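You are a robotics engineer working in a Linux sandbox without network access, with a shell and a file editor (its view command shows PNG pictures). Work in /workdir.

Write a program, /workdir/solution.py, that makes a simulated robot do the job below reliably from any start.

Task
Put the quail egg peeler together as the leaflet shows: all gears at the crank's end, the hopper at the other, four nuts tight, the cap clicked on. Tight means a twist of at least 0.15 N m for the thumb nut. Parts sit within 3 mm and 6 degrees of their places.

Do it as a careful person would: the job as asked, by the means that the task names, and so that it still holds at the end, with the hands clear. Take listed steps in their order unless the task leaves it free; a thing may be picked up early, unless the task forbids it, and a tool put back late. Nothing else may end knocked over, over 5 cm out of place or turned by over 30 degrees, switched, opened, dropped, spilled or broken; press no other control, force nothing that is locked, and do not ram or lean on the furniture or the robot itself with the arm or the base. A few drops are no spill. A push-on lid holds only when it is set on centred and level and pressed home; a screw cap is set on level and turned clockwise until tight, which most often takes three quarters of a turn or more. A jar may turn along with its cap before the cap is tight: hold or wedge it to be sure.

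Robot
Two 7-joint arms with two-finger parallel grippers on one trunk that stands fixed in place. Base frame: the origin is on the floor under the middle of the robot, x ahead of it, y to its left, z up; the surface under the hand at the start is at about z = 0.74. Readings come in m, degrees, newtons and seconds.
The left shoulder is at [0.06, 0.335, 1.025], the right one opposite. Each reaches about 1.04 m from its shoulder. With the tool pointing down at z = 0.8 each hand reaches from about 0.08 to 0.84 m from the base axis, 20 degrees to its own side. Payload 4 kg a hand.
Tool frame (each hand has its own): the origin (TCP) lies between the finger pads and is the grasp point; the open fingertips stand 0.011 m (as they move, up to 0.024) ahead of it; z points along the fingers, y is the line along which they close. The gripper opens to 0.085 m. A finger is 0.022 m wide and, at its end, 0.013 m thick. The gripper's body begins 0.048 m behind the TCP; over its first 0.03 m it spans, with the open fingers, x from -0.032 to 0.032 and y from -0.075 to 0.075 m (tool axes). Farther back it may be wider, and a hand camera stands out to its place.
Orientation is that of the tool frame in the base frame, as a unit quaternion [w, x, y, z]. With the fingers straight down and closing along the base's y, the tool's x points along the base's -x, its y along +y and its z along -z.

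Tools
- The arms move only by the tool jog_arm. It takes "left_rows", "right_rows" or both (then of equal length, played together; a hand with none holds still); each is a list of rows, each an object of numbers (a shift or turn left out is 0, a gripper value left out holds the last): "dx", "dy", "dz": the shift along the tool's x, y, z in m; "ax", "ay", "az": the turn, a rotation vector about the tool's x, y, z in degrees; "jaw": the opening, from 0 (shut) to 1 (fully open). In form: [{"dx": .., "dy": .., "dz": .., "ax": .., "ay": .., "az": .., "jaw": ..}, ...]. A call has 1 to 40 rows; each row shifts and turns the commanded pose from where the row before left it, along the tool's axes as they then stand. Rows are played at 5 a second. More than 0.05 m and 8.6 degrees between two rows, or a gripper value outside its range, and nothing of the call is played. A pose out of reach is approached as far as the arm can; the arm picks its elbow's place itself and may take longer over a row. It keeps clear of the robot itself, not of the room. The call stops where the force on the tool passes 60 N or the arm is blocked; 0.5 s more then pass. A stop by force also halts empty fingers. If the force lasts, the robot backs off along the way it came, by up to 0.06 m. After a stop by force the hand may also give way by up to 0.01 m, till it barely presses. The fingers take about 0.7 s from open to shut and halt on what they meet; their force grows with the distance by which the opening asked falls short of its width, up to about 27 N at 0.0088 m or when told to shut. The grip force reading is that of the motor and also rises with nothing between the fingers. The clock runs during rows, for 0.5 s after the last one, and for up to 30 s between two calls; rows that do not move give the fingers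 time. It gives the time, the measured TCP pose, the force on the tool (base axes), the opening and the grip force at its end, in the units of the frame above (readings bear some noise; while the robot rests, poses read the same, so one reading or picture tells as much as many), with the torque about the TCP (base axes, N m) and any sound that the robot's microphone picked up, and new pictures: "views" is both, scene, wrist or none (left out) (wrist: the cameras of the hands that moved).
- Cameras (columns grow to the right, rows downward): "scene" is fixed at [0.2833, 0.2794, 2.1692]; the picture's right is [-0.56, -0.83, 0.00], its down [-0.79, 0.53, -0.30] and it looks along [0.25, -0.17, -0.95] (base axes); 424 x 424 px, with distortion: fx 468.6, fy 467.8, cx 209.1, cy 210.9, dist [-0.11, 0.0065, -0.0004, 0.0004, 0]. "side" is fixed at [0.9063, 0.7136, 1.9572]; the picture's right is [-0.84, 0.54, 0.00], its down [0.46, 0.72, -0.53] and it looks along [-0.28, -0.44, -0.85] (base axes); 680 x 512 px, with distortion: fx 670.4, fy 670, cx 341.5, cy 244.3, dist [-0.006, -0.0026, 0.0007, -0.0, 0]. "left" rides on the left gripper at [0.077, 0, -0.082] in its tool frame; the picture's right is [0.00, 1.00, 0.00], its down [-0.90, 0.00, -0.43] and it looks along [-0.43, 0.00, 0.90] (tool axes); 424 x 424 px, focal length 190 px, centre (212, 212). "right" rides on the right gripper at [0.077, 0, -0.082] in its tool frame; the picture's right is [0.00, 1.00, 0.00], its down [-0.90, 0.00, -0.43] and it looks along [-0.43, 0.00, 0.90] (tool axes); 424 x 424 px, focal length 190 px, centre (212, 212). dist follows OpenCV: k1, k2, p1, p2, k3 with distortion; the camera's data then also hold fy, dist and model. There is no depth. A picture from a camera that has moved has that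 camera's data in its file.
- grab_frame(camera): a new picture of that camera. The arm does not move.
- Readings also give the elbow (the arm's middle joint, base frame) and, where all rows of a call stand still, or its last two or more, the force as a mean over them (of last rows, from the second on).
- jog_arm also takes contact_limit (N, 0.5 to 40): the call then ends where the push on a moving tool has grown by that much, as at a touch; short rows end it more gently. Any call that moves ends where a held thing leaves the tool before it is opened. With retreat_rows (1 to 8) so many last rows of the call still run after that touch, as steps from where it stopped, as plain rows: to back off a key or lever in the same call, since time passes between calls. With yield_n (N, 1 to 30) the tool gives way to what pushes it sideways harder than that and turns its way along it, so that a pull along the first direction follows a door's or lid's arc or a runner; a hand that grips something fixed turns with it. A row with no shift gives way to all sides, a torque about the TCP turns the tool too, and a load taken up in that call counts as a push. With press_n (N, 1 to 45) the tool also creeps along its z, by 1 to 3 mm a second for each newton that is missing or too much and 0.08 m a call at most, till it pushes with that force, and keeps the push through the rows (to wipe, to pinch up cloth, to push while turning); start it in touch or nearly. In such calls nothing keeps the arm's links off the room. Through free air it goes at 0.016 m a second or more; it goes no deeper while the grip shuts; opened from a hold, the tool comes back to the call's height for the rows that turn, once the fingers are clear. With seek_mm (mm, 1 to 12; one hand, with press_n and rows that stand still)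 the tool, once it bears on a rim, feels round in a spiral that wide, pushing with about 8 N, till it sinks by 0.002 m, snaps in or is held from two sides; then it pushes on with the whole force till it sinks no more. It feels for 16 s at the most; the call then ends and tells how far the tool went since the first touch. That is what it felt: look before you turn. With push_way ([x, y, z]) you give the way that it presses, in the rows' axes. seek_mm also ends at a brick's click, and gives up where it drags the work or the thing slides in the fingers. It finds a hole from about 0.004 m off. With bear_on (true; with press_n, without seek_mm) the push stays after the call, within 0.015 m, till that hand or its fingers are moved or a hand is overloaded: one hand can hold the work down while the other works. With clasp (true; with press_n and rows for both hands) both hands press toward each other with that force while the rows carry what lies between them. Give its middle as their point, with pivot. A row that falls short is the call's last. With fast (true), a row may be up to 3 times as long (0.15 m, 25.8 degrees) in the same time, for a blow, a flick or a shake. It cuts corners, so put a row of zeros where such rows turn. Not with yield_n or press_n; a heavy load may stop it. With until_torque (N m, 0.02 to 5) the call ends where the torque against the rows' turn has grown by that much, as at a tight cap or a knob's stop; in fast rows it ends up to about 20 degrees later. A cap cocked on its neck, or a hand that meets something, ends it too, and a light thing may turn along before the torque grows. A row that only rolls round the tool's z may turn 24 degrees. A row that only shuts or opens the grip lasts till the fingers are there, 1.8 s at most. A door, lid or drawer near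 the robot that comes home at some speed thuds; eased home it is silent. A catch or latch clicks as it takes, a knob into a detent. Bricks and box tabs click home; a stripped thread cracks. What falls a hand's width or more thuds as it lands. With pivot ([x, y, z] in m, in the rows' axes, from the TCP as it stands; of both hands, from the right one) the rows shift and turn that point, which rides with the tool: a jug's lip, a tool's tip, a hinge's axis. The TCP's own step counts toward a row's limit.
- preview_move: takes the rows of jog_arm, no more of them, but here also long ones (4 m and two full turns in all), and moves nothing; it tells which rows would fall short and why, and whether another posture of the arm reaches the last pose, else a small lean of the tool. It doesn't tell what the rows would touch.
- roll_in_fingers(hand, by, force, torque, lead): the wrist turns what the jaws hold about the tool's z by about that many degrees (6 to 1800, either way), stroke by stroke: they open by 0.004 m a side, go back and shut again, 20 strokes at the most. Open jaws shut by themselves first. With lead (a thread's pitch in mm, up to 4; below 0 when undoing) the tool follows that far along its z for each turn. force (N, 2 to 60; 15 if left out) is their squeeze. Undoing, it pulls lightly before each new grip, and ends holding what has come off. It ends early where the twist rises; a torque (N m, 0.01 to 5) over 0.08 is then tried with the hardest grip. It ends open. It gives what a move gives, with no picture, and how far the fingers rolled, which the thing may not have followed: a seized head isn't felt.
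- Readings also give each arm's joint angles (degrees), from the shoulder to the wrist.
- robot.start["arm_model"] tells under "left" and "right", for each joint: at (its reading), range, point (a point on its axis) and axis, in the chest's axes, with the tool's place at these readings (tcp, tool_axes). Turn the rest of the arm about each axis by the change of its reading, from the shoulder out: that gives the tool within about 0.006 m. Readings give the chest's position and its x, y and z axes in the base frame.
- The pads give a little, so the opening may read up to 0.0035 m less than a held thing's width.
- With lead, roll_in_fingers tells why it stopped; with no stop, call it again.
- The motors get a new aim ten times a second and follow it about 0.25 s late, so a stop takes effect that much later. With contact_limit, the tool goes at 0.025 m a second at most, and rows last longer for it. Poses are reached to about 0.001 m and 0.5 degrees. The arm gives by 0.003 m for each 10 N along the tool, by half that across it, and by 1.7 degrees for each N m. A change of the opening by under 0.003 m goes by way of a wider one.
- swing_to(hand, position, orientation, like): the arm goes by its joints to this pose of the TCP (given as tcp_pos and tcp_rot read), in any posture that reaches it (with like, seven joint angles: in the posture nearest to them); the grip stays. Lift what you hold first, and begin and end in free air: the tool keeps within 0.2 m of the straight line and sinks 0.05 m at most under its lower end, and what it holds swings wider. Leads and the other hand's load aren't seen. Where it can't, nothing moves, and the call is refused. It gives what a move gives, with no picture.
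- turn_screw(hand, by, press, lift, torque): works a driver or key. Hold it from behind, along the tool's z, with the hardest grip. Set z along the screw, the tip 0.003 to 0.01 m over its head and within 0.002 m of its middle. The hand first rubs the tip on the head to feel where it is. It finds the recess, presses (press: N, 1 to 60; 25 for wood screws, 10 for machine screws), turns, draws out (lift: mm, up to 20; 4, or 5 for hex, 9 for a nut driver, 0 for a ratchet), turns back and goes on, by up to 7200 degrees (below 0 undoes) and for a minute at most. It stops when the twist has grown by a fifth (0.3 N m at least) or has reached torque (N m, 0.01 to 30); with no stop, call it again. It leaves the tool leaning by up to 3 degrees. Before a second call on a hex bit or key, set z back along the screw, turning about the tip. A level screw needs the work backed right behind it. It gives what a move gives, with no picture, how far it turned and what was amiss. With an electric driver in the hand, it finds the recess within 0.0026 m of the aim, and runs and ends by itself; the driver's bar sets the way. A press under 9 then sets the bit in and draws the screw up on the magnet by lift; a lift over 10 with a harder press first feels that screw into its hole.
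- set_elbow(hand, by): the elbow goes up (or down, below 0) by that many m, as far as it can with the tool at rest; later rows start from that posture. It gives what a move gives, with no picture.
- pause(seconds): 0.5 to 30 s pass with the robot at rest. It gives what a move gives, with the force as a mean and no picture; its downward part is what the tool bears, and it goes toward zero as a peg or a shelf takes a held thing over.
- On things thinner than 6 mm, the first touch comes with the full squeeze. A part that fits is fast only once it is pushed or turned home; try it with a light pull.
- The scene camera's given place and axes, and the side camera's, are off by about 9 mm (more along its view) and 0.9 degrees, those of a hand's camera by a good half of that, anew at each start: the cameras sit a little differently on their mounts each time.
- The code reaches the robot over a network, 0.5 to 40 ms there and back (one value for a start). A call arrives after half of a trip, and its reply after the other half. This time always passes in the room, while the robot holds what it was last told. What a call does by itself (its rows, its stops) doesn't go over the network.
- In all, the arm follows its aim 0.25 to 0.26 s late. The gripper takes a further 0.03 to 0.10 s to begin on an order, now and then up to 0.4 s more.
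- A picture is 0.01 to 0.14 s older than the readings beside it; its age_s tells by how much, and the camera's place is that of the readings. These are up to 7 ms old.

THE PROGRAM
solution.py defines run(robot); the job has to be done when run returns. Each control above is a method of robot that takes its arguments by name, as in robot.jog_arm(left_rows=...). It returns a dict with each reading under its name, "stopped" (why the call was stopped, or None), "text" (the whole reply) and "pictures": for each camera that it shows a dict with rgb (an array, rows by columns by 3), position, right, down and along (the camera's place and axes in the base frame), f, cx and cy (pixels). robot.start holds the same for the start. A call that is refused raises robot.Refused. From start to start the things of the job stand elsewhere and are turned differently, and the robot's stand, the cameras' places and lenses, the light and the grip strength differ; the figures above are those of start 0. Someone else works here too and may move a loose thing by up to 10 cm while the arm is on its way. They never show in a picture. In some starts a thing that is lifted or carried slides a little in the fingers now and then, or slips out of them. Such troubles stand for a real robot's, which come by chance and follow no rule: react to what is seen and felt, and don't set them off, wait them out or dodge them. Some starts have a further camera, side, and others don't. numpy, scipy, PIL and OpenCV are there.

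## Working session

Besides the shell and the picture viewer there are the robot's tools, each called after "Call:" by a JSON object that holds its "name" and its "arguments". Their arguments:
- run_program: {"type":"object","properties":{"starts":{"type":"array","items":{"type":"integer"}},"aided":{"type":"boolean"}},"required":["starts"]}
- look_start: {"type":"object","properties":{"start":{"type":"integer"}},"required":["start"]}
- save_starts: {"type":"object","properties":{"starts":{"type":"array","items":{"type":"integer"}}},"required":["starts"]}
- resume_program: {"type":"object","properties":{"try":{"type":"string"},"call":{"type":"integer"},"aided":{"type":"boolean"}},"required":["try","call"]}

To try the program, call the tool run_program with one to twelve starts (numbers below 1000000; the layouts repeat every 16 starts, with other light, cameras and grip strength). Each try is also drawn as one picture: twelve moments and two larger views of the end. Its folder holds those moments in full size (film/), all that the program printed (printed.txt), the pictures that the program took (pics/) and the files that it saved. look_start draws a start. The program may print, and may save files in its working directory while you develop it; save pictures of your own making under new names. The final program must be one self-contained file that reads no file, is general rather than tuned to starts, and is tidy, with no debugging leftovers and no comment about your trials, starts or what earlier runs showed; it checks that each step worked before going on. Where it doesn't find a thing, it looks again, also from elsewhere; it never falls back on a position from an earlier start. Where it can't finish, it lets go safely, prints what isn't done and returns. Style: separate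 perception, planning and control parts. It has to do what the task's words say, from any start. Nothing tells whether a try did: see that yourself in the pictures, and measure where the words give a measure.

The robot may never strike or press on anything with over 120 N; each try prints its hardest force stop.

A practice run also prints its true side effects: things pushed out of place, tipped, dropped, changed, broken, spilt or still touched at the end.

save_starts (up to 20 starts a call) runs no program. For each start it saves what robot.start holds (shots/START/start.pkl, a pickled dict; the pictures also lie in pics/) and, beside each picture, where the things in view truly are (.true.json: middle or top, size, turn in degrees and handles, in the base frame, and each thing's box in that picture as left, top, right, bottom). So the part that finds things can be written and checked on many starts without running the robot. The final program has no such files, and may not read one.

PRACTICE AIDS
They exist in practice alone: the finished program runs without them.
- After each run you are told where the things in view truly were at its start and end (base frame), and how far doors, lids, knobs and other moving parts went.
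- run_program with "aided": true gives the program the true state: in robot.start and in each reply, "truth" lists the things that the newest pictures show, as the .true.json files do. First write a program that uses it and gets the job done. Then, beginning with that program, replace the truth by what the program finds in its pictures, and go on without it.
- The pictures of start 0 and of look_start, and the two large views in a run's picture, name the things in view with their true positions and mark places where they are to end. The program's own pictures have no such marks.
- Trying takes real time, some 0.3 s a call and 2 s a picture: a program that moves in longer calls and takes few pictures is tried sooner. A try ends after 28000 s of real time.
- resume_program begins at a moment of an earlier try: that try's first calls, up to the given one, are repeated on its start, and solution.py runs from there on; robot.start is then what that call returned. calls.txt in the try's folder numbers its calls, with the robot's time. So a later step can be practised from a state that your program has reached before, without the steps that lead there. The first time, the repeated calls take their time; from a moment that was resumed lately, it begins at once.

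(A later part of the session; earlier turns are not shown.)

```bash
cd /workdir; cat src/e_reach.py src/f_planner.py
```

```text
# =============================================================================
# Planning
# =============================================================================

class Reach:
    """What one arm can do, judged for a posture with its elbow up."""

    LONGEST, MOST_BEND, LEAST_BEND, MOST_ROLL = 0.731, 112.0, 15.0, 163.0

    def __init__(self, model, chest):
        points = chest(np.array(model['point']))
        self.shoulder = points[1]
        self.upper, self.fore = (np.linalg.norm(points[b] - points[a]) for a, b in ((1, 3), (3, 5)))
        self.hand = np.linalg.norm(chest(np.array(model['tcp'])) - points[5])

    def _wrist(self, pos, way):
        """The arm's stretch, the wrist's bend and the axis of that bend, for tool places and ways."""
        span = pos - way * self.hand - self.shoulder
        stretch = np.linalg.norm(span, axis=-1)
        line = unit(span)
        cos = np.clip((stretch ** 2 + self.fore ** 2 - self.upper ** 2) / (2 * stretch * self.fore), -1, 1)[..., None]
        forearm = line * cos - unit(Z - line * line[..., 2:]) * np.sqrt(1 - cos ** 2)
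        bend = np.degrees(np.arccos(np.clip((forearm * way).sum(-1), -1, 1)))
        return stretch, bend, unit(np.cross(forearm, way))

    def posture(self, pos, rot):
        """Stretch, bend and the roll of the last joint, which grows as the tool turns about its z."""
        stretch, bend, axis = self._wrist(pos, rot[..., 2])
        return stretch, bend, np.degrees(np.arctan2(-(axis * rot[..., 0]).sum(-1), -(axis * rot[..., 1]).sum(-1)))

    def pose(self, pos, way, roll):
        way = unit(way)
        across = turn(way, roll) @ -self._wrist(pos, way)[2]
        return Pose(pos, np.c_[np.cross(across, way), across, way])

    def strain(self, pos, rot):
        """A cost that rises toward the arm's limits, and is endless beyond them."""
        stretch, bend, roll = self.posture(pos, rot)
        cost = (np.maximum(stretch - 0.68, 0) / 0.025) ** 2 + (np.maximum(np.abs(roll) - 125, 0) / 20) ** 2
        cost += (np.maximum(bend - 100, 0) / 8) ** 2 + (np.maximum(35 - bend, 0) / 10) ** 2
        able = (stretch < self.LONGEST) & (bend < self.MOST_BEND) & (bend > self.LEAST_BEND)
        return np.where(able & (np.abs(roll) < self.MOST_ROLL) & (stretch > 0.29), cost, np.inf)

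    def leaned(self, pose, about=None, longest=0.722):
        """The pose, leaned about a point by as little as brings it within reach."""
        about = pose.pos if about is None else about
        for _ in range(90):
            stretch, bend, _ = self._wrist(pose.pos, pose.rot[:, 2])
            if stretch < longest and bend < self.MOST_BEND:
                break
            pose = pose.turned(turn(np.cross(pose.rot[:, 2], about - self.shoulder), 0.5), about)
        return pose

    def sweep(self, start, roll, goal):
        """Poses along a straight way on which the last joint goes from its roll to the goal's."""
        first, last = (float(self.posture(p.pos, p.rot)[2]) for p in (start, goal))
        first = roll + wrap(first - roll)
        count = math.ceil(max(start.gap(goal)[0] / 0.044, abs(last - first) / 7.5, start.gap(goal)[1] / 7.5, 1))
        return [self.leaned(self.pose(start.pos + (goal.pos - start.pos) * t,
                                      start.rot[:, 2] * (1 - t) + goal.rot[:, 2] * t, first + (last - first) * t))
                for t in np.arange(1, count) / count] + [goal]


# approach and held are the tool's poses in the part's frame before and after the fingers shut.
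Grip = namedtuple('Grip', 'approach held width cost')
Plan = namedtuple('Plan', 'cost hand grip goal')
# A part's place in the housing, and how far above it the part is lined up.
Step = namedtuple('Step', 'kind seat hover')

TILTS, ALL_ROUND = (0, -10, 10, -20, 20, -32, 32), range(0, 360, 15)
GRIP_PLAY, RELEASE_PLAY = 0.014, 0.008
CEILING = TABLE + 0.16  # above every part, loose or fitted
NUT_START, NUT_SEAT, NUT_GRIP, NUT_LEAD = 90.0, 84.0, 27.0, 1.0
STUDS = [(STUD_X * sx, STUD_Y * sy) for sx in (1, -1) for sy in (1, -1)]

# The shafts go a little toward the post, so that their gears clear the bar.
STEPS = ([Step('basket', at(0, 0, FLOOR), 0.048)]
         + [Step('plate', at(STUD_X * way, 0, FLOOR, 90), 0.048) for way in (1, -1)]
         + [Step('roller', at(1.3, 27 * way, 58), 0.03) for way in (1, -1)]
         + [Step('worm', at(1.3, 0, 66), 0.024)]
         + [Step('bar', at(STUD_X * way, 0, 76, 90), 0.03) for way in (1, -1)]
         + [Step('nut', at(x, y, NUT_START), 0.016) for x, y in STUDS]
         + [Step('hood', at(0, 0, RIM), 0.045), Step('hopper', at(RING_X, 0, 100.5), 0.024),
            Step('gear', at(POST_X, 0, POST_FOOT), 0.08), Step('crank', at(POST_X, 0, 108), 0.032),
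            Step('cap', at(POST_X, 0, 122), 0.018)])


def grips_at(point, width, depth, closings=(0, 180), cost=0.0, tilts=TILTS, skews=(0,)):
    """Grips from above on a point of a part, with the fingertips depth below it; all in mm.
    They may tilt about the line along which they close, or be skewed across it."""
    point, grips = np.array(point) * MM, []
    for closing, tilt, skew in itertools.product(closings, tilts, skews):
        rot = turn(Z, closing) @ DOWN @ turn(Y, tilt)
        ahead = (depth - 11 * abs(rot[2, 0])) / -rot[2, 2] * MM
        held = Pose(point + rot[:, 2] * (ahead - finger_tip(width * MM)), rot)
        grips.append(Grip(held.turned(turn(rot[:, 0], skew), point), held, width * MM,
                          cost + (tilt / 15) ** 2 + (skew / 3) ** 2))
    return grips


GRIPS = {
    'housing': [g for x in (-50, -25, 0, 25, 50) for way in SIGNS for g in grips_at((x, 56.5 * way, 42), 9, 14)]
    + [g for y in (-25, 0, 25) for g in grips_at((-108, y, 40), 4, 14, (90, 270), 1)],
    'basket': grips_at((0, 0, 22), 10, 14),
    'plate': [g for x in (0, -27, 27) for g in grips_at((x, 0, 52), 12, 14, cost=abs(x) / 50,
                                                         skews=(0, -3, 3, -6, 6, -9, 9, -12, 12))],
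    'roller': grips_at((4, 0, 0), 20, 7.5),
    'worm': grips_at((4, 0, 0), 21.5, 5, tilts=(0, -10, 10)),
    'bar': [g for x in (-28, 28, -38, 38) for g in grips_at((x, 0, 4), 18, 5, cost=abs(x) / 20, tilts=TILTS[:5])],
    'nut': grips_at((0, 0, 9), 23.2, 6, ALL_ROUND) + grips_at((0, 0, 11), 23.2, 4.5, ALL_ROUND, 2, TILTS[:5])
    + grips_at((0, 0, 12), 23.2, 2.5, ALL_ROUND, 5, TILTS[:1]),
    'hood': [g for c in ALL_ROUND for g in grips_at((RING_X, 0, 62), 46, 7.5, (c,), 3 * (turn(Z, c)[0, 0]) ** 2)],
    'hopper': grips_at((0, 0, 41.5), 58, 8, ALL_ROUND),
    'gear': grips_at((0, 0, 41), 20, 10, ALL_ROUND),
    'crank': [g for c in (0, -20, 20) for g in grips_at((0, 0, 9), 21.3, 6, (c, c + 180), abs(c) / 15)]
    + grips_at((0, 0, 12), 21.3, 2.3, ALL_ROUND, 8, TILTS[:3]) + grips_at((52, 0, 26), 17.6, 12, ALL_ROUND, 4),
    'cap': grips_at((0, 0, 9), 18, 6, ALL_ROUND) + grips_at((0, 0, 12), 18, 2.5, ALL_ROUND, 5, TILTS[:1]),
}


def variants(kind, pose):
    """The poses that are the same to a part as a given one."""
    yaws = ALL_ROUND if ROUND.get(kind) is Z else (0, 180) if kind in TWO_WAY else (0,)
    return [pose @ at(yaw=yaw) for yaw in yaws]


def clearance(shape, pose, bodies, limit=0.012):
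    """The narrowest gap between a shape and some bodies, up to a limit."""
    gap = limit
    for body in bodies:
        other, there = body.shape, body.place().inv() @ pose
        if np.linalg.norm(there(shape.middle) - other.middle) < shape.radius + other.radius + limit:
            gap = min(gap, other.distance(there(shape.cloud), limit), shape.distance(there.inv()(other.cloud), limit))
    return gap


def lowest(shape, pose):
    return pose(shape.points)[:, 2].min()


def crowding(width, tool, bodies):
    """A cost for how near the gripper comes to the table and to some bodies."""
    shape = gripper_shape(round(width / MM), camera=True)
    gap = min(clearance(shape, tool, bodies, 0.005), lowest(shape, tool) - TABLE) / MM
    return ((5 - gap) / 2.5) ** 2 if gap > 0.7 else math.inf


class Planner:
    """Chooses hands, grips, ways and spots."""

    def __init__(self, scene, reach):
        self.scene, self.reach = scene, reach

    def _strain(self, hand, pos, rot, hover):
        """The cost of tool poses that are come to from a height above them."""
        strain, camera = self.reach[hand].strain, pos + rot @ CAMERA.pos
        behind = np.maximum(camera[..., 0] - self.scene.bench()[:, 0].max(), 0)
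        return ((strain(pos, rot) + strain(pos + Z * hover, rot)) / 2 + (1 + rot[..., 2, 2]) * 12
                + (behind / 0.015) ** 2)

    def _around(self, part):
        """What the fingers must clear at a goal. At the worm's they come to rest on the rollers."""
        rollers = self.scene.fitted('roller') if part.kind == 'worm' else []
        return self.scene.standing(part, *rollers)

    def transfer(self, part, goals, hover, tools, hands, grips=None):
        """The best hand and grip to take a part to one of some goals, or None.
        hands gives a cost for each hand that may be used."""
        grips, place = grips or GRIPS[part.kind], part.place()
        (pick_pos, pick_rot), (held_pos, held_rot) = (
            (np.array([p.pos for p in poses]), np.array([p.rot for p in poses]))
            for poses in ([place @ g.approach for g in grips], [g.held for g in grips]))
        costs = []
        for hand, extra in hands.items():
            first = extra + np.array([g.cost for g in grips]) + self._strain(hand, pick_pos, pick_rot, 0.008)
            rolls_there = self.reach[hand].posture(pick_pos, pick_rot)[2]
            first += np.abs(rolls_there - self.reach[hand].posture(tools[hand].pos, tools[hand].rot)[2]) / 100
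            for goal in goals:
                pos, rot = goal(held_pos), goal.rot @ held_rot
                costs.append(first + self._strain(hand, pos, rot, hover)
                             + np.abs(self.reach[hand].posture(pos, rot)[2] - rolls_there) / 200)
        costs = np.reshape(costs, (len(hands), len(goals), len(grips)))
        at_pick = functools.lru_cache(None)(
            lambda k: crowding(grips[k].width + GRIP_PLAY, place @ grips[k].approach, self.scene.standing()))
        best, budget = Plan(math.inf, None, None, None), 200
        for h, j, k in zip(*np.unravel_index(np.argsort(costs, axis=None), costs.shape)):
            if costs[h, j, k] >= best.cost or (budget <= 0 and best.hand):
                break
            cost = costs[h, j, k] + at_pick(k)
            if cost < best.cost:
                budget -= 1
                cost += crowding(grips[k].width + RELEASE_PLAY, goals[j] @ grips[k].held, self._around(part))
                if cost < best.cost:
                    best = Plan(cost, list(hands)[h], grips[k], goals[j])
        return best if best.hand else None

    def delivery(self, part, width, goals, hover, tool):
        """The best of some goals for a part as it lies in the hand, or None."""
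        hand, best = part.parent, (math.inf, None)
        posture = self.reach[hand].posture
        for goal in goals:
            there = goal @ part.pose.inv()
            cost = self._strain(hand, there.pos, there.rot, hover)
            cost += abs(posture(there.pos, there.rot)[2] - posture(tool.pos, tool.rot)[2]) / 60
            if cost < best[0]:
                cost += crowding(width + RELEASE_PLAY, there, self._around(part))
                best = min(best, (cost, goal), key=lambda option: option[0])
        return best[1]

    def assignment(self, kind, goal_sets, hover, tools, hands):
        """The part and the plan for the first of some places, such that the others can be served too."""
        parts = self.scene.loose(kind)
        plans = [[self.transfer(part, goals, hover, tools, hands) for part in parts] for goals in goal_sets[:len(parts)]]
        order = min(itertools.permutations(range(len(parts)), len(plans)), key=lambda order: sum(
            plans[k][j].cost if plans[k][j] else 100 if k else 1000 for k, j in enumerate(order)))
        return parts[order[0]], plans[0][order[0]]

    def driver(self, point, hands):
        """The hand that can best turn something about an upright axis, or None."""
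        costs = {}
        for hand, extra in hands.items():
            tool = self.reach[hand].pose(point, -Z, 0)
            costs[hand] = extra + float(self._strain(hand, tool.pos, tool.rot, 0.01))
        return min(costs, key=costs.get) if min(costs.values()) < math.inf else None

    def viewpoint(self, hand, target, distance, roll, pitch=0):
        """A tool pose, clear of everything, that shows a target in the free part of the picture."""
        reach = self.reach[hand]
        pose = reach.pose(target + Z * 0.2, -Z, roll) @ Pose(rot=turn(Y, -pitch))
        for _ in range(6):
            ray = pose.rot @ CAMERA.rot @ unit([0, -0.3, 1])
            pose = Pose(target - ray * distance - pose.rot @ CAMERA.pos, pose.rot)
            pose = reach.leaned(pose.shifted(Z * max(CEILING - lowest(gripper_shape(85, camera=True), pose), 0)))
        return pose

    def route(self, hand, start, roll, goal, width, load=None):
        """A way to a goal, in three legs: up, across at a safe height, and down."""
        reach, bodies = self.reach[hand], self.scene.standing()
        shapes = [(gripper_shape(round(width / MM), camera=True), Pose())] + ([(load.shape, load.pose)] if load else [])
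        floor = CEILING - 0.005 if np.linalg.norm((goal.pos - start.pos)[:2]) > 0.05 else TABLE + 0.02
        for height in np.arange(0.8, 1.1, 0.012):
            first, last = (reach.leaned(p.shifted(Z * (height - p.pos[2]))) if p.pos[2] < height else p
                           for p in (start, goal))
            across = reach.sweep(first, roll, last)
            checks = [a.toward(b, share) for a, b in zip([first] + across, across) for share in (0, 0.5)] + [last]
            if (all(lowest(s, p @ offset) > floor for p in checks for s, offset in shapes)
                    and all(clearance(s, p @ offset, bodies) >= 0.012 for p in checks for s, offset in shapes)):
                break
        return [first] * (first is not start), across, [goal] * (last is not goal)

    def spots(self, part, near):
        """Free and level places where a part can be put down upright, those near a point first."""
        scene, shape = self.scene, part.shape
        bench, others = scene.bench(), [b for b in scene.standing(part) if b.kind != 'board']
        outlines = [(b, outline_of((b.shape, b.pose))) for b in scene.boards]
        grid = np.mgrid[0.3:0.8:0.03, -0.45:0.55:0.03].reshape(2, -1).T
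        for spot in grid[np.argsort(np.linalg.norm(grid - near[:2], axis=1))]:
            for yaw in (0,) if ROUND.get(part.kind) is Z else (90, 0):
                pose = Pose((*spot, 0), turn(Z, yaw)) @ resting(part.kind, -Z, TABLE)
                points = pose(shape.cloud)
                gaps = [(b, beyond(outline, points)) for b, outline in outlines]
                on_board = any(b is not scene.rack and gap.max() < -0.008 for b, gap in gaps)
                if beyond(bench, points).max() < -0.008 and (on_board or all(gap.min() > 0.022 for _, gap in gaps)):
                    pose = pose.shifted(Z * BOARD * on_board)
                    if clearance(shape, pose, others, 0.035) >= 0.035:
                        yield pose

    def relay(self, part, goals, hover, tools, hands):
        """Goals at which to put a part down so that it can then be taken to one of the given ones."""
        place = part.place(tools)
        stand_in = Body(part.kind, place)
        for spot in itertools.islice(self.spots(part, (place.pos + goals[0].pos) / 2), 0, 40, 2):
            stops = [spot @ at(yaw=yaw) for yaw in (ALL_ROUND if ROUND.get(part.kind) is Z else (0, 180))]
            stops = [s for s in stops if np.linalg.norm(s(part.shape.middle) - spot(part.shape.middle)) < 0.012]
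            stand_in.pose = spot
            if self.transfer(stand_in, goals, hover, tools, dict.fromkeys(self.reach, 0)) is None:
                continue
            if isinstance(part.parent, str):
                able = self.delivery(part, GRIPS[part.kind][0].width, stops, 0.02, tools[part.parent])
            else:
                able = self.transfer(part, stops, 0.02, tools, hands)
            if able:
                return stops
        return None

    def burden(self, shifts):
        """How hard the rest of the job is to reach with the housing slid by each of some shifts."""
        def excess(points, easy, scale):
            return np.array([(np.maximum(r.posture(points, DOWN)[0] - easy, 0) / scale) ** 2 for r in self.reach.values()])

        housing = self.scene.housing.pose
        cost = sum(excess(housing(at(x, y, NUT_START + NUT_GRIP).pos) + shifts, 0.675, 0.015).min(0) for x, y in STUDS)
        for step in STEPS:
            grip = GRIPS[step.kind][0].held.pos
            picks = sum(excess(b.pose([grip]), 0.69, 0.03) for b in self.scene.loose(step.kind)[:1])
            cost += (excess(housing(step.seat(grip) + Z * step.hover) + shifts, 0.69, 0.03) + picks).min(0)
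        return cost

    def housing_spot(self):
        """Where to slide the housing to bring its places within reach, or None if it may stay."""
        housing, scene = self.scene.housing, self.scene
        shifts = np.mgrid[-0.2:0.06:0.008, -0.12:0.121:0.008, :1].reshape(3, -1).T
        costs = self.burden(shifts) + np.linalg.norm(shifts, axis=1) / 0.06 + 3
        bench, best = scene.bench(), (self.burden(np.zeros((1, 3)))[0], None)
        feet = np.array([at(x, y).pos for x, y in STUDS])
        limits = [(b, min(0.012, clearance(housing.shape, housing.pose, [b]) - 0.001)) for b in scene.bodies(housing)]
        for k in np.argsort(costs):
            goal = housing.pose.shifted(shifts[k])
            if costs[k] >= best[0]:
                break
            if beyond(bench, goal(feet)).max() > -0.004:
                continue
            way = [housing.pose.toward(goal, t) for t in np.linspace(1, 0, 10)[:-1]]
            if all(clearance(housing.shape, p, [b]) >= limit for p in way for b, limit in limits):
                cost = costs[k] + ((0.04 - clearance(housing.shape, goal, scene.loose(), 0.04)) / 0.012) ** 2
                best = min(best, (cost, goal), key=lambda option: option[0])
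        return best[1]

    def pull(self, goal, tools, hands):
        """A plan to slide the housing, held near the line along which its middle goes."""
        housing = self.scene.housing
        way = unit(housing.pose.rot.T @ (goal.pos - housing.pose.pos))
        grips = [g._replace(cost=g.cost + (np.cross(g.held.pos - X * 0.008, way)[2] / 0.015) ** 2)
                 for g in GRIPS['housing']]
        return self.transfer(housing, [goal], 0, tools, hands, grips)
```

```bash
cd /workdir; cat src/g_control.py; cat dev/harness.py; cat dev/lg.sh
```

```text
# =============================================================================
# Control
# =============================================================================

HANDS = ('left', 'right')
OPEN = 0.085
STILL = {'dx': 0.0}
MIRROR = {'left': np.ones(7), 'right': np.array([-1, 1, -1, 1, -1, 1, -1])}
STROKE, NUT_OPEN, NUT_PINCH, NUT_TORQUE = 280, 0.033, 0.019, 0.25


def steps(start, poses, length=0.048, degrees=8.4):
    """The rows that lead through some poses."""
    rows = []
    for goal in poses:
        distance, turned = start.gap(goal)
        count, before = max(1, math.ceil(distance / length), math.ceil(turned / degrees)), start
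        for k in range(1, count + 1):
            pose = start.toward(goal, k / count)
            change = before.inv() @ pose
            rows.append(dict(zip(('dx', 'dy', 'dz', 'ax', 'ay', 'az'), map(float, [*change.pos, *rotvec(change.rot)]))))
            before = pose
        start = goal
    return rows


def jaw(width):
    return {'jaw': float(np.clip(width / OPEN, 0, 1))}


def rolls(degrees, step=24.0):
    count = max(1, math.ceil(abs(degrees) / step))
    return [{'az': float(degrees) / count}] * count


class Setback(Exception):
    """A step has gone wrong, and may be tried again."""


class Rig:
    """The robot with its latest readings."""

    def __init__(self, robot):
        self.robot, self.state, self.heard = robot, robot.start, ''
        chest = Pose(self.state['chest position'], np.transpose(self.state['chest axes']))
        self.reach = {hand: Reach(self.state['arm_model'][hand], chest) for hand in HANDS}
        self.mounts = {hand: Pose() for hand in HANDS}

    def tool(self, hand):
        return Pose(self.state[hand + '_tcp_pos'],
                    Rotation.from_quat(np.roll(self.state[hand + '_tcp_rot'], -1)).as_matrix())

    def tools(self):
        return {hand: self.tool(hand) for hand in HANDS}

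    def width(self, hand):
        return max(self.state[hand + '_width'], 0.0)

    def joints(self, hand):
        """The joint angles, mirrored for the right arm where its joints turn the other way."""
        return np.array(self.state[hand + '_joint angles']) * MIRROR[hand]

    def look(self, hand):
        picture = self.robot.grab_frame(camera=hand)['pictures'][hand]
        return View(picture, hand, self.tools(), {h: self.width(h) for h in HANDS}, self.mounts)

    def order(self, control, **arguments):
        """Calls one of the robot's controls. Returns why it stopped, if it did."""
        try:
            self.state = getattr(self.robot, control)(**arguments)
        except self.robot.Refused as refusal:
            raise Setback(f'{control} was refused: {refusal}') from refusal
        self.heard += str(self.state.get('heard', ''))
        return self.state['stopped']


class Mover:
    """Moves one hand at a time while the other one is parked."""

    def __init__(self, rig, planner):
        self.rig, self.planner, self.hand = rig, planner, HANDS[0]
        self.load, self.load_width = None, 0.0

    @property
    def tool(self):
        return self.rig.tool(self.hand)

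    @property
    def reach(self):
        return self.rig.reach[self.hand]

    @property
    def width(self):
        return self.rig.width(self.hand)

    def costs(self):
        """What it costs to use each hand next."""
        return {hand: 0.0 if hand == self.hand else 2.0 for hand in HANDS}

    def play(self, rows, **options):
        """Plays rows and makes sure that the load is still held. Returns why they stopped, if they did."""
        stop = None
        for first in range(0, len(rows), 40):
            stop = self.rig.order('jog_arm', **{self.hand + '_rows': rows[first:first + 40]}, **options)
            if self.load and self.width < self.load_width - 0.006:
                raise Setback(f'the {self.load.kind} has left the fingers')
            if stop:
                break
        return stop

    def move(self, *poses, length=0.048, **options):
        return self.play(steps(self.tool, poses, length) + [STILL], **options)

    def grip(self, width):
        self.play([jaw(width)])

    def settle(self, goal, distance=0.0012):
        """Lets the hand come to rest and trims its pose. Tells whether it is at the goal."""
        for trim in (False, True, False, True):
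            off, turned = self.tool.gap(goal)
            if off < distance and turned < 0.8:
                return True
            if trim and (off > 0.02 or turned > 10):
                return False
            self.play(steps(self.tool, [goal] * trim) + [STILL])
        off, turned = self.tool.gap(goal)
        return off < 0.004 and turned < 2

    def unwind(self, goal):
        """Swings the arm by its joints into its usual posture, well above the table."""
        self.move(self.reach.leaned(self.tool.shifted(Z * max(CEILING + 0.13 - self.tool.pos[2], 0))))
        goal = self.reach.leaned(goal.shifted(Z * max(CEILING + 0.13 - goal.pos[2], 0)))
        like = np.array([0, 30, 0, 85, 0, 75, self.reach.posture(goal.pos, goal.rot)[2]]) * MIRROR[self.hand]
        like[0] = heading(goal.pos - self.reach.shoulder)
        self.rig.order('swing_to', hand=self.hand, position=goal.pos.tolist(), like=like.tolist(),
                       orientation=np.roll(Rotation.from_matrix(goal.rot).as_quat(), 1).tolist())

    def travel(self, goal, width=None):
        """Goes to a pose by a free way, and sets the fingers' opening on the way."""
        for attempt in range(3):
            if attempt == 2 or self.rig.joints(self.hand)[1] < 0:
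                self.unwind(goal)
            up, across, down = self.planner.route(self.hand, self.tool, self.rig.joints(self.hand)[6], goal,
                                                  max(self.width, width or 0), self.load)
            middle = steps(up[-1] if up else self.tool, across)
            middle[0].update(jaw(width) if width else {})
            legs = [steps(self.tool, up, 0.035), middle, steps(across[-1], down, 0.025)]
            stop = self.play([row for leg in legs if leg for row in leg + [STILL]] + [STILL])
            if stop:
                raise Setback(f'the arm was stopped on its way ({stop})')
            if self.settle(goal, 0.002):
                return
        raise Setback('the arm does not reach its goal')

    def park(self):
        side = 1 if self.hand == 'left' else -1
        roll = math.copysign(60, self.rig.joints(self.hand)[6])
        self.travel(self.reach.pose(np.array([0.34, 0.53 * side, CEILING + 0.13]), -Z, roll))

    def use(self, hand):
        if hand != self.hand:
            self.park()
            self.hand = hand

    def feel(self, goal, force):
        """Goes gently toward a pose till something is felt, and stays there without pushing."""
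        stop = self.move(goal, length=0.004, contact_limit=force)
        short = (self.tool.pos - goal.pos)[2]
        if not stop and short > MM:
            self.move(self.tool.shifted(Z * short))

    def release(self, play=RELEASE_PLAY):
        """Lets go, and backs off to where the camera sees what was held."""
        width, self.load = self.width + play, None
        self.grip(width)
        self.back_off()

    def back_off(self):
        clear = self.tool.shifted(Z * 0.03)
        back = self.reach.leaned(clear @ at(z=-40))
        self.play(steps(self.tool, [clear], 0.015) + steps(clear, [back], 0.025) + [STILL] * 2)

    def stroke(self, centre, degrees):
        """Takes a nut from above and turns it. Tells whether it has begun to bear."""
        upright = Pose(centre, align(self.tool.rot[:, 2], -Z) @ self.tool.rot)
        back = -math.copysign(STROKE / 2 + 10, degrees) - self.rig.joints(self.hand)[6]
        rows = [jaw(NUT_OPEN)] + steps(self.tool, [upright]) + rolls(back) + [STILL, jaw(NUT_PINCH), {'dz': 0.8 * MM}]
        stop = self.play(rows + rolls(degrees), until_torque=0.12 if degrees > 0 else 0.5)
        return bool(stop)

    def tighten(self, centre):
        """Rolls a nut in the fingers. Tells whether the twist has risen to the torque asked for."""
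        upright = Pose(centre, align(self.tool.rot[:, 2], -Z) @ self.tool.rot)
        self.play([jaw(NUT_OPEN)] + steps(self.tool, [upright]) + rolls(-60 - self.rig.joints(self.hand)[6]) + [STILL])
        stop = self.rig.order('roll_in_fingers', hand=self.hand, by=360, force=30, torque=NUT_TORQUE, lead=NUT_LEAD)
        return 'torque asked' in (stop or '')


# ---- development harness (not part of the final program) ----
import pickle, time, os, io, traceback
RESUME = None
_log = open('log.txt', 'w', buffering=1); _n = dict(calls=0, pics=0, t=0., task='')
def log(*a): print(*a, file=_log)
def show(p): return f"{np.round(p.pos*1000,1).tolist()} yaw {heading(p.rot[:,0]):.1f} tilt {np.round(rotvec(align(Z,p.rot[:,2]))[:2],1).tolist()}"
class Proxy:
    def __init__(s, r): s.r = r; s.start = r.start; s.Refused = r.Refused; s.truth = r.start.get('truth')
    def __getattr__(s, name):
        def f(**kw):
            try: r = getattr(s.r, name)(**kw)
            except s.r.Refused as e: log('REFUSED', name, e); raise
            _n['calls'] += 1; s.truth = r.get('truth', s.truth)
            if name != 'grab_frame':
                _n['t'] = r['time_s']; h = kw.get('hand') or ('left' if 'left_rows' in kw else 'right'); rows = kw.get(h + '_rows', [])
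                extra = [l for l in r['text'].split('\n') if l and not l.startswith(('left', 'right', 'chest', 'time_s', 'truth'))]
                log(f"   [{_n['calls']}] t={r['time_s']:.1f} {name if name != 'jog_arm' else len(rows)} {h[0]} {np.round(np.array(r[h+'_tcp_pos'])*1000,1).tolist()} w={r[h+'_width']*1000:.1f} F={r[h+'_ft_force']} Tz={r[h+'_wrist_torque'][2]} j={np.round(r[h+'_joint angles']).astype(int).tolist()}", ' | '.join(extra)[:300])
            return r
        return f
_look = Rig.look
def look(self, hand):
    pic = dict(self.robot.grab_frame(camera=hand)['pictures'][hand]); _n['pics'] += 1; name = f"v{_n['pics']:03d}"
    w = {k: self.width(k) for k in HANDS}
    v = View(pic, hand, self.tools(), w, self.mounts); v.name = name
    sc = JOB.scene
    pickle.dump(dict(pic, hand=hand, tools={k: (t.pos, t.rot) for k, t in self.tools().items()}, widths=w, mounts={h: (m.pos, m.rot) for h, m in self.mounts.items()}, truth=self.robot.truth, task=_n['task'],
                     bodies=[(b.kind, b.pose.pos, b.pose.rot, b.parent if not isinstance(b.parent, Body) else 'housing') for b in sc.bodies()]), open(name + '.pkl', 'wb'))
    log(f"   [{_n['calls']}] picture {name} lag {(v.given @ CAMERA.inv()).gap(self.tool(hand))[0]*1000:.1f}")
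    return v
Rig.look = look
def true_of(body, tools=None):
    T = JOB.rig.robot.truth or []
    c = body.place(tools or JOB.rig.tools())(body.shape.middle); T = [t for t in T if body.kind in t['name'].split()[-1]]
    if not T: return ''
    t = min(T, key=lambda t: np.linalg.norm(t['centre'] - c)); return f"true-fit {np.round((t['centre'] - c) * 1000, 1).tolist()} yaw {t['yaw']} tilt {t['tilt']}"
_refit = refit
def refit(views, body, others, *a, **k):
    was = body.pose; t0 = time.time(); r = _refit(views, body, others, *a, **k)
    d = Pose(body.pose(body.shape.middle) - was(body.shape.middle), body.pose.rot @ was.rot.T)
    log(f"  refit {body.kind} {r:.2f} n={support(views, body, others)[1]:.0f} {'in hand' if isinstance(body.parent, str) else show(body.pose)} moved {np.round(d.pos*1000,1).tolist()} {np.round(rotvec(d.rot),1).tolist()} {true_of(body, views[-1].tools)} {time.time()-t0:.1f}s"); return r
_search = search
def search(views, kind, *a, **k):
    t0 = time.time(); r = _search(views, kind, *a, **k); log(f'  search {kind} {time.time()-t0:.0f}s')
    for q, b in r[:k.get('count', 1) + 1]: log(f'     {q:.2f} {show(b.pose)} {true_of(b)}')
    return r
def traced(cls, name, say):
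    f = getattr(cls, name)
    def g(self, *a, **k):
        t0 = time.time(); r = f(self, *a, **k); log(f'  {name}', say(self, r, *a), f'{time.time()-t0:.0f}s'); return r
    setattr(cls, name, g)
def plan_text(p): return p and f"{p.hand} cost {p.cost:.1f} grip {np.round(p.grip.held.pos*1000).tolist()} tilt {angle(p.grip.held.rot[:,2], -Z):.0f} skew {p.grip.held.gap(p.grip.approach)[1]:.0f}"
traced(Planner, 'assignment', lambda s, r, *a: f'{show(r[0].pose)} {plan_text(r[1])}')
traced(Planner, 'pull', lambda s, r, g, *a: f'{show(g)} {plan_text(r)}')
traced(Observer, 'calibrate', lambda s, r, h: f'{h} {show(s.scene.housing.pose)} {[round(float(support([v], s.scene.housing)[0]), 2) for v in r]} mount {np.round(r[0].mounts[h].pos*1000,1)} {np.round(rotvec(r[0].mounts[h].rot),2)}')
traced(Observer, 'survey', lambda s, r, *a: ''.join(f'\n      {b.kind} {show(b.pose)}' for b in s.scene.bodies()))
_feel = Mover.feel
def feel(self, goal, *a, **k):
    r = _feel(self, goal, *a, **k); log('  feel: off', np.round((self.tool.pos - goal.pos) * 1000, 1).tolist(), show(JOB.scene.housing.pose.inv() @ self.load.place(self.rig.tools())) if self.load else ''); return r
Mover.feel = feel
class Saver(pickle.Pickler):
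    def persistent_id(s, o):
        if isinstance(o, Proxy): return ('robot',)
        if isinstance(o, type) and globals().get(o.__name__) is o and o.__name__ != 'Rotation': return ('class', o.__name__)
        if isinstance(o, Shape):
            for k, v in SHAPES.items():
                if v is o: return ('shape', k)
class Loader(pickle.Unpickler):
    def persistent_load(s, i): return s.robot if i[0] == 'robot' else globals()[i[1]] if i[0] == 'class' else SHAPES[i[1]]
_persist = Job.persist; _index = [0]
def persist(self, name, method, arguments):
    i = _index[0]; _index[0] += 1
    if RESUME and i < RESUME[1]: return True
    if STOP is not None and i >= STOP: return True
    _n['task'] = f'{i} {name}'; log(f"TASK {i} {name} {arguments} after call {_n['calls']} t={_n['t']:.0f} wall {time.strftime('%H:%M:%S')}")
    for b in self.scene.bodies():
        for v in b.views: v.layers.clear()
    Saver(open(f'state_{i:02d}.pkl', 'wb')).dump(self)
    return _persist(self, name, method, arguments)
Job.persist = persist
_print = print
def print(*a, **k):
    _print(*a, **k)
    if 'file' not in k: _print('PRINT', *a, file=_log)
STOP = None
def run(robot):
    global JOB
    robot = Proxy(robot)
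    if RESUME:
        L = Loader(open(f'/workdir/runs/{RESUME[0]}/state_{RESUME[1]:02d}.pkl', 'rb')); L.robot = robot; JOB = L.load()
        if 'left_tcp_pos' in robot.start: JOB.rig.state = robot.start
        _n['calls'] = RESUME[2]
    else: JOB = Job(robot)
    try: JOB.run()
    except Exception: log(traceback.format_exc()); raise
    log(f"END t={_n['t']:.0f} wall {time.strftime('%H:%M:%S')}")
#!/bin/bash
# lg.sh run from_task [to_task]: the log without plain moves
awk -v a="$2" -v b="${3:-99}" '/^TASK/{on=($2>=a && $2<=b)} on' /workdir/runs/$1/log.txt | grep -v -E '^   \[[0-9]+\] t=.*\] $' | sed -E 's/ j=\[[^]]*\]//; s/: the force on the tool changed.*/ touch/; s/ lag [0-9.]+//; s/ [0-9.]+s$//; s/-0\.0([],])/0\1/g; s/([[ ])0\.0([],])/\10\2/g; s/, /,/g' | cut -c1-${W:-190}
```

```bash
cd /workdir; cat src/h_job.py
```

```text
# =============================================================================
# The job
# =============================================================================

# How far a body may shift (mm) and turn (degrees) in a fit: at first, and if that does not convince.
STANDING, STANDING_WIDE = (3, 3, 0.3, 0.05, 0.05, 2), (8, 8, 0.3, 0.05, 0.05, 6)
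HELD, HELD_WIDE = (2, 0.3, 1, 0.2, 0.7, 0.3), (3, 0.4, 2.5, 1, 5, 3)
FITTED, FITTED_WIDE = (1, 1, 0.6, 0.5, 0.5, 0.5), (4, 4, 4, 4, 4, 4)
SLIDES = [at(x, 0, z) for x, z in ((7, 0), (-7, 0), (0, 8))] + [Pose(rot=turn(Y, t)) for t in (-12, 12)]
NUDGES = [at(x, y) for x, y in ((12, 0), (-12, 0), (0, 12), (0, -12))]
# The kinds of parts, the plainest to see first.
KINDS = ('basket', 'roller', 'hood', 'plate', 'worm', 'bar', 'hopper', 'gear', 'crank', 'nut', 'cap')
SMALL = ('nut', 'cap')
CONVINCING = 0.55


class Observer:
    """Takes the hand cameras around and keeps the scene up to date."""

    def __init__(self, scene, planner, mover):
        self.scene, self.planner, self.mover = scene, planner, mover

    def look(self):
        return self.mover.rig.look(self.mover.hand)

    def inspect(self, hand, target, distance, stances=((-90, 0), (90, 0))):
        """Views of a target, from some rolls and pitches of a hand."""
        self.mover.use(hand)
        roll, views = self.mover.rig.joints(hand)[6], []
        for stance in stances if abs(stances[0][0] - roll) <= abs(stances[-1][0] - roll) else stances[::-1]:
            self.mover.travel(self.planner.viewpoint(hand, np.array(target), distance, *stance),
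                              None if self.mover.load else OPEN)
            views.append(self.look())
        return views

    def overview(self, distance, side):
        """Views of all that lies within the arms' reach."""
        spots = (('left', 0.4, side), ('left', 0.1, side), ('right', 0.0, -side), ('right', -0.28, -side))
        return [view for hand, y, way in spots
                for view in self.inspect(hand, (0.6, y, TABLE), distance, ((90 * way, 0),))]

    def calibrate(self, hand):
        """Finds how a hand's camera sits on its mount, from views all round the housing."""
        housing, mounts = self.scene.housing, self.mover.rig.mounts
        views = self.inspect(hand, housing.pose.pos + Z * 0.04, 0.25, ((-125, 22), (-45, -15), (45, -15), (125, 22)))
        mounts[hand] = Pose()
        fit(views, [housing], [(5, 5, 1, 0.3, 0.3, 2)], reaches=(10, 7, 5, 3, 2, 2), mount_slack=(5, 5, 5, 0.6, 0.6, 0.6))
        if min(support([view], housing)[0] for view in views) < 0.62:
            mounts[hand] = Pose()
            raise Setback('the pictures of the housing do not agree')
        return views

    def survey(self, attempt):
        """Finds the housing, the boards and the parts."""
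        scene = self.scene
        scene.housing, scene.boards, scene.parts = None, [], []
        wide = self.overview(0.37 + 0.03 * attempt, (-1) ** attempt)
        found = search(wide, 'housing', lambda spots: np.abs(spots[:, 0] - 0.6) < 0.35, ())
        if not found or found[0][0] < 0.4:
            raise Setback('the housing is not seen')
        scene.housing, close, around = found[0][1], [], []
        boards = sorted(find_boards(wide), key=lambda b: b.pose.pos[1])
        if len(boards) < 2:
            raise Setback('the boards with the parts are not seen')
        for hand, board in zip(HANDS[::-1], boards):
            around += self.calibrate(hand)
            close += self.inspect(hand, board.pose.pos - X * 0.03, 0.29)
        scene.boards, views = boards, wide + close
        bench = scene.bench()
        for kind in KINDS:
            count = sum(step.kind == kind for step in STEPS)
            scanned = views + around[1:3] if kind in SMALL else wide
            for rating, part in search(scanned, kind, lambda spots: beyond(bench, spots) < 0.05, scene.bodies(), count=count,
                                       witnesses=[v for v in views if v not in scanned])[:count]:
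                if rating > 0.45:
                    part.views = views
                    scene.parts.append(part)
        for part in scene.parts:
            level(views, part, scene.bodies())
        for board in boards:
            fit(views, [board], [(5, 5, 0.01, 0.01, 0.01, 2)], scene.bodies())
        shafts = scene.loose('roller') + scene.loose('worm')
        scene.rack = min(boards, key=lambda b: sum(b.pose.gap(s.pose)[0] for s in shafts))
        for view in views:
            view.layers.clear()

    def confirm(self, body):
        """Fits a standing body to a new picture. Tells whether it is still about where it was."""
        view, others = self.look(), self.scene.bodies(body)
        if not is_level(body):
            fit([v for v in body.views if v.hand == view.hand] + [view], [body], [(2, 2, 2, 4, 4, 4)], others)
        return refit([view], body, others, STANDING, STANDING_WIDE, NUDGES) > CONVINCING

    def find(self, kind, near=None):
        """Looks for a part that is not where it was thought to be: round a point, then all over."""
        scene, bench = self.scene, self.scene.bench()
        middles = [b.pose.pos for b in [scene.housing] + scene.boards]
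        spots = [(spot + X * x, 0.24) for spot in middles for x in (-0.1, 0.07)] + [(spot, 0.33) for spot in middles]
        if near is not None:
            spots = [(near, 0.25)] + sorted(spots, key=lambda s: (s[1], np.linalg.norm(s[0] - near)))
        for spot, distance in spots:
            target = np.array([*spot[:2], TABLE])
            hand = self.planner.driver(target + Z * 0.15, self.mover.costs()) or HANDS[int(spot[1] < 0)]
            views = self.inspect(hand, target, distance)
            found = search(views, kind, lambda spots: beyond(bench, spots) < 0.15, scene.bodies())
            if found and found[0][0] > 0.62:
                part = found[0][1]
                part.views = views
                level(views, part, scene.bodies())
                scene.parts.append(part)
                return part
        raise Setback(f'no {kind} is seen')

    def watch_housing(self, views):
        """Fits the housing to views of one hand, and looks for it anew if it has been moved."""
        housing = self.scene.housing
        if refit(views, housing, self.scene.bodies(housing), STANDING, STANDING_WIDE, NUDGES) < 0.45:
            raise Setback('the housing is not where it was')

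    def watch_load(self, views):
        """Fits the held part to views that were taken since it last moved in the fingers."""
        part = self.mover.load
        return refit(views, part, self.scene.bodies(part), HELD, HELD_WIDE, SLIDES)

    def sits(self, part, seat, distance=0.0028, degrees=5):
        """Whether a fitted part is seen in its seat; in doubt it is looked at from two more sides."""
        views, others = [self.look()], self.scene.bodies(part)
        for again in (False, True):
            if again:
                views = self.inspect(self.mover.hand, part.place()(part.shape.middle), 0.18)
            self.watch_housing(views)
            rating = refit(views, part, others, FITTED, FITTED_WIDE)
            if rating > CONVINCING and alike(part.kind, part.pose, seat, distance, degrees):
                return True
        part.views = views
        return False

    def nut_height(self, nut):
        """How high a nut stands on its stud, in mm."""
        views = [self.look()]
        self.watch_housing(views)
        nut.pose = Pose((*min((at(x, y).pos[:2] for x, y in STUDS), key=lambda p: np.linalg.norm(p - nut.pose.pos[:2])),
                         nut.pose.pos[2]))
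        slack = (0.3, 0.3, 3, 0.01, 0.01, 0.01)
        if refit(views, nut, self.scene.bodies(nut), slack, slack, [at(z=-3), at(z=3)]) < 0.4:
            raise Setback('the nut is not seen on its stud')
        return nut.pose.pos[2] / MM


class Job:
    """The leaflet's steps, each tried till it is seen to have worked."""

    def __init__(self, robot):
        self.rig, self.scene = Rig(robot), Scene()
        self.planner = Planner(self.scene, self.rig.reach)
        self.mover = Mover(self.rig, self.planner)
        self.observer = Observer(self.scene, self.planner, self.mover)
        self.done, self.lost = {}, None

    def tasks(self):
        """Each task's name, its method and that method's arguments."""
        tasks = [('finding the parts', self.begin, ()), ('bringing the housing within reach', self.slide_housing, ())]
        nuts = [k for k, step in enumerate(STEPS) if step.kind == 'nut']
        for k, step in enumerate(STEPS):
            tasks.append((f'fitting the {step.kind}', self.install, (k,)))
            if k in nuts[::2]:
                tasks.append(('running a nut down', self.run_down, (k,)))
            if k in nuts[1::2]:
                tasks += [('tightening a nut', self.tighten, (j,)) for j in (k, k - 1, k)]
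        return tasks + [('checking the peeler', self.review, ())]

    def run(self):
        tasks = self.tasks()
        for index, (name, method, arguments) in enumerate(tasks):
            if not self.persist(name, method, arguments):
                print('Not done:', ', '.join(dict.fromkeys(task[0] for task in tasks[index:])))
                break
        else:
            print('The peeler is put together.')
        self.finish()

    def persist(self, name, method, arguments):
        for attempt in range(6):
            try:
                method(attempt, *arguments)
                return True
            except Setback as setback:
                print(f'While {name}: {setback}.')
                self.recover()
        return False

    def recover(self):
        """Brings the scene and the hand into a state from which a task can begin anew."""
        mover, part = self.mover, self.mover.load
        if part and mover.width < mover.load_width - 0.006:
            mover.load = None
            self.forget(part, mover.tool.pos)

    def forget(self, part, near):
        self.scene.parts.remove(part)
        self.lost = part.kind, near

    def finish(self):
        """Puts down what is still held and takes the hands away."""
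        for action in (self.put_down, self.mover.park):
            try:
                action()
            except Setback as setback:
                print(f'While clearing the hands: {setback}.')

    def begin(self, attempt):
        self.mover.hand = 'right'
        self.mover.use('left')
        self.observer.survey(attempt)

    def grasp(self, body, plan):
        """Looks at a body from just above its grip and, if it is still there, brings the fingers round it."""
        mover, grip = self.mover, plan.grip
        mover.use(plan.hand)
        for _ in range(3):
            before = body.pose @ grip.approach
            mover.travel(mover.reach.leaned(before @ at(z=-65), before.pos), grip.width + GRIP_PLAY)
            if not self.observer.confirm(body):
                return False
            goal = body.pose @ grip.approach
            if goal.gap(before)[0] < 0.008:
                break
        near = goal @ at(z=-25)
        mover.move(near, length=0.02)
        mover.settle(near, 0.0015)
        mover.feel(goal, 5)
        if mover.tool.gap(goal)[0] > 0.003:
            mover.back_off()
            raise Setback(f'the fingers met something before they were round the {body.kind}')
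        return True

    def slide_housing(self, attempt):
        mover, housing = self.mover, self.scene.housing
        goal = self.planner.housing_spot() if attempt < 3 else None
        plan = goal and self.planner.pull(goal, self.rig.tools(), mover.costs())
        if not plan:
            return
        if not self.grasp(housing, plan):
            raise Setback('the housing is not where it was')
        mover.grip(0)
        hold, shift = mover.tool.inv() @ housing.pose, (goal.pos - housing.pose.pos) * [1, 1, 0]
        mover.move(mover.tool.shifted(shift), length=0.008)
        slid = mover.tool @ hold
        housing.pose = Pose((*slid.pos[:2], housing.pose.pos[2]), turn(Z, heading(slid.rot[:, 0])))
        mover.release(GRIP_PLAY)
        self.observer.watch_housing(self.observer.inspect(mover.hand, housing.pose.pos + Z * 0.04, 0.25))

    def pick(self, part, plan):
        mover, grip = self.mover, plan.grip
        if not self.grasp(part, plan):
            self.forget(part, part.pose.pos)
            raise Setback(f'the {part.kind} is not where it was')
        skew = part.pose @ grip.approach @ (part.pose @ grip.held).inv()
        skewed = grip.held.gap(grip.approach)[1] > 2
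        # A part between pegs is held lightly till it is out, so that a skewed hand does not wedge it.
        mover.grip(grip.width - 0.001 if skewed else 0)
        if abs(mover.width - grip.width) > 0.004:
            mover.grip(grip.width + GRIP_PLAY)
            mover.back_off()
            raise Setback(f'the fingers did not close on the {part.kind} as planned')
        part.pose = skew @ part.pose
        part.attach(mover.hand, self.rig.tools())
        middle = grip.held.inv()(part.shape.middle)
        part.pose = part.pose.shifted(Y * (middle - part.pose(part.shape.middle))[1])
        mover.load, mover.load_width = part, grip.width
        mover.move(mover.tool.shifted(Z * 0.03), length=0.008)
        if skewed:
            mover.grip(0)

    def put_down(self, goals=None):
        """Sets the held part down, at one of some goals or else on a free spot."""
        mover, part = self.mover, self.mover.load
        if not part:
            return
        spots = itertools.islice(self.planner.spots(part, mover.tool.pos), 30)
        for options in [goals] if goals else (variants(part.kind, spot) for spot in spots):
            goal = self.planner.delivery(part, mover.width, options, 0.02, mover.tool)
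            if goal:
                break
        else:
            raise Setback(f'there is no place to put the {part.kind} down')
        mover.travel((goal @ part.pose.inv()).shifted(Z * 0.02))
        mover.feel(mover.tool.shifted(-Z * 0.024), 5)
        part.parent, part.pose, part.views = None, goal, []
        mover.release()

    def seat(self, step):
        """A step's place in the housing; the hopper's goes with the hood."""
        if step.kind == 'hopper':
            return self.scene.fitted('hood')[0].pose @ at(z=-RIM) @ step.seat
        return step.seat

    def goals(self, step):
        return variants(step.kind, self.scene.housing.pose @ self.seat(step))

    def fetch(self, k):
        """Takes up a part for a step, by way of a spot on the table if no grip suits both ends."""
        step, mover = STEPS[k], self.mover
        if self.lost:
            self.observer.find(*self.lost)
            self.lost = None
        if not self.scene.loose(step.kind):
            self.observer.find(step.kind)
        for _ in range(2):
            goal_sets = [self.goals(s) for s in STEPS[k:] if s.kind == step.kind]
            part, plan = self.planner.assignment(step.kind, goal_sets, step.hover, self.rig.tools(), mover.costs())
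            if plan:
                return self.pick(part, plan)
            stops = self.planner.relay(part, goal_sets[0], step.hover, self.rig.tools(), mover.costs())
            if not stops:
                break
            self.pick(part, self.planner.transfer(part, stops, 0.02, self.rig.tools(), mover.costs()))
            self.put_down(stops)
        raise Setback(f'there is no way to take the {step.kind} to its place')

    def aim(self, step):
        """The tool's pose that puts the held part in its seat."""
        mover = self.mover
        goal = self.planner.delivery(mover.load, mover.width, self.goals(step), step.hover, mover.tool)
        if goal is None:
            self.put_down()
            raise Setback(f'the {step.kind} cannot be fitted as it lies in the fingers')
        return goal @ mover.load.pose.inv()

    def line_up(self, step, heights):
        """Holds the part at some heights over its seat and looks each time. Returns the aim."""
        mover, observer, views = self.mover, self.observer, []
        for height in heights:
            goal = mover.reach.leaned(self.aim(step).shifted(Z * height), longest=0.731)
            if views:
                mover.move(goal, length=0.02)
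                mover.settle(goal, 0.002)
            else:
                mover.travel(goal)
            views.append(observer.look())
            observer.watch_housing(views)
            if observer.watch_load(views[-1:]) < 0.35:
                self.put_down()
                raise Setback(f'the {step.kind} is not made out in the fingers')
        for hood in self.scene.fitted('hood') if step.kind == 'hopper' else ():
            refit(views, hood, self.scene.bodies(hood), (1.5, 1, 0.1, 0.05, 0.05, 0.5))
        return self.aim(step)

    def insert(self, step, attempt):
        """Lowers the held part into its seat, and tries again a little aside if it does not go in."""
        mover, part = self.mover, self.mover.load
        high = CEILING - lowest(part.shape, self.scene.housing.pose @ step.seat)
        for count, (ahead, aside) in enumerate(((0, 0), (0, 0), (1.2, 0), (-1.2, 0), (0, 1.2), (0, -1.2))):
            goal = self.line_up(step, (step.hover,) if count else (high, step.hover))
            goal = goal.shifted(turn(Z, heading(goal.rot[:, 0]))[:, :2] @ (ahead, aside) * MM)
            mover.move(goal.shifted(Z * step.hover), length=0.01)
            mover.settle(goal.shifted(Z * step.hover), 0.0008)
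            mover.feel(goal.shifted(-Z * 0.003), 5)
            if (mover.tool.pos - goal.pos)[2] < (0.008 if step.kind == 'worm' else 0.0025):
                return
            mover.move(goal.shifted(Z * step.hover), length=0.01)
        self.put_down()
        raise Setback(f'the {step.kind} does not go into its place')

    def click(self):
        """Presses the held cap home. Tells whether it was heard to take."""
        mover, self.rig.heard, depth = self.mover, '', 0.0
        while depth < 0.009 and not self.rig.heard:
            mover.move(mover.tool.shifted(-Z * 0.003), length=0.001)
            depth += 0.003
        mover.move(mover.tool.shifted(Z * (depth - 0.002)), length=0.002)
        return bool(self.rig.heard)

    def install(self, attempt, k):
        step, mover, housing = STEPS[k], self.mover, self.scene.housing
        if not mover.load:
            self.fetch(k)
        part = mover.load
        self.insert(step, attempt)
        clicked = step.kind != 'cap' or self.click()
        held = housing.pose.inv() @ part.place(self.rig.tools())
        seat = min(variants(step.kind, self.seat(step)), key=lambda v: v.gap(held)[1])
        part.parent, part.pose = housing, Pose((*held.pos[:2], seat.pos[2]), seat.rot)
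        mover.release(0.005 if step.kind == 'worm' else RELEASE_PLAY)
        if not (self.observer.sits(part, seat, *((0.004, 14) if step.kind == 'bar' else ())) and clicked):
            part.parent, part.pose = None, part.place()
            raise Setback(f'the {step.kind} does not sit in its place')
        self.done[k] = part

    def nut_centre(self, nut):
        return nut.place().pos + Z * NUT_GRIP * MM

    def come_to_nut(self, nut):
        """Brings open fingers round a nut on its stud, the tool along the stud."""
        mover = self.mover
        hand = self.planner.driver(self.nut_centre(nut), mover.costs())
        if hand is None:
            raise Setback('no hand reaches the nut from above')
        mover.use(hand)
        roll = np.clip(self.rig.joints(hand)[6], -120, 120)
        if mover.tool.gap(Pose(self.nut_centre(nut), mover.tool.rot))[0] > 0.005:
            above = mover.reach.pose(self.nut_centre(nut) + Z * 0.035, -Z, roll)
            mover.travel(mover.reach.leaned(above, longest=0.731), NUT_OPEN)
            self.observer.nut_height(nut)
            mover.feel(Pose(self.nut_centre(nut), above.rot), 6)

    def spin(self, nut, height):
        """Turns a nut down to a height in mm, or till it bears. Returns the height that is then seen."""
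        bears = False
        while not bears and nut.pose.pos[2] / MM > height + 0.1:
            degrees = min((nut.pose.pos[2] / MM - height) / NUT_LEAD * 360, STROKE)
            bears = self.mover.stroke(self.nut_centre(nut), degrees)
            nut.pose = nut.pose.shifted(-Z * MM * NUT_LEAD * degrees / 360 * (0.5 if bears else 1))
        self.mover.grip(NUT_OPEN)
        return self.observer.nut_height(nut)

    def run_down(self, attempt, k):
        """Leaves the first nut of a bar just clear of it, since one tight nut alone would tip the bar."""
        self.come_to_nut(self.done[k])
        if self.spin(self.done[k], NUT_SEAT + 1.5) > NUT_SEAT + 2.6:
            raise Setback('the nut has not gone down')

    def tighten(self, attempt, k):
        nut = self.done[k]
        self.come_to_nut(nut)
        if nut.pose.pos[2] / MM > NUT_SEAT + 0.9 and self.spin(nut, NUT_SEAT) > NUT_SEAT + 1.5:
            raise Setback('the nut has not gone down')
        if not any(self.mover.tighten(self.nut_centre(nut)) for _ in range(3)):
            raise Setback('the nut does not come tight')
        if abs(self.observer.nut_height(nut) - NUT_SEAT) > 1.8:
            raise Setback('the nut has come tight at the wrong height')

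    def review(self, attempt):
        """Looks at the finished peeler from three sides."""
        mover, housing = self.mover, self.scene.housing
        views = self.observer.inspect(mover.hand, housing.pose.pos + Z * 0.08, 0.22, ((-110, 10), (0, -10), (110, 10)))
        self.observer.watch_housing(views)
        for k, part in self.done.items():
            if STEPS[k].kind in ('bar', 'nut', 'hood', 'hopper', 'gear', 'crank', 'cap'):
                rating = refit(views, part, self.scene.bodies(part), FITTED, FITTED_WIDE)
                seat = STEPS[k].seat.shifted(Z * MM * (NUT_SEAT - NUT_START) * (part.kind == 'nut'))
                if rating < 0.4 or not alike(part.kind, part.pose, seat, 0.003, 6):
                    print(f'The {part.kind} is not seen in its place.')


def run(robot):
    Job(robot).run()
```

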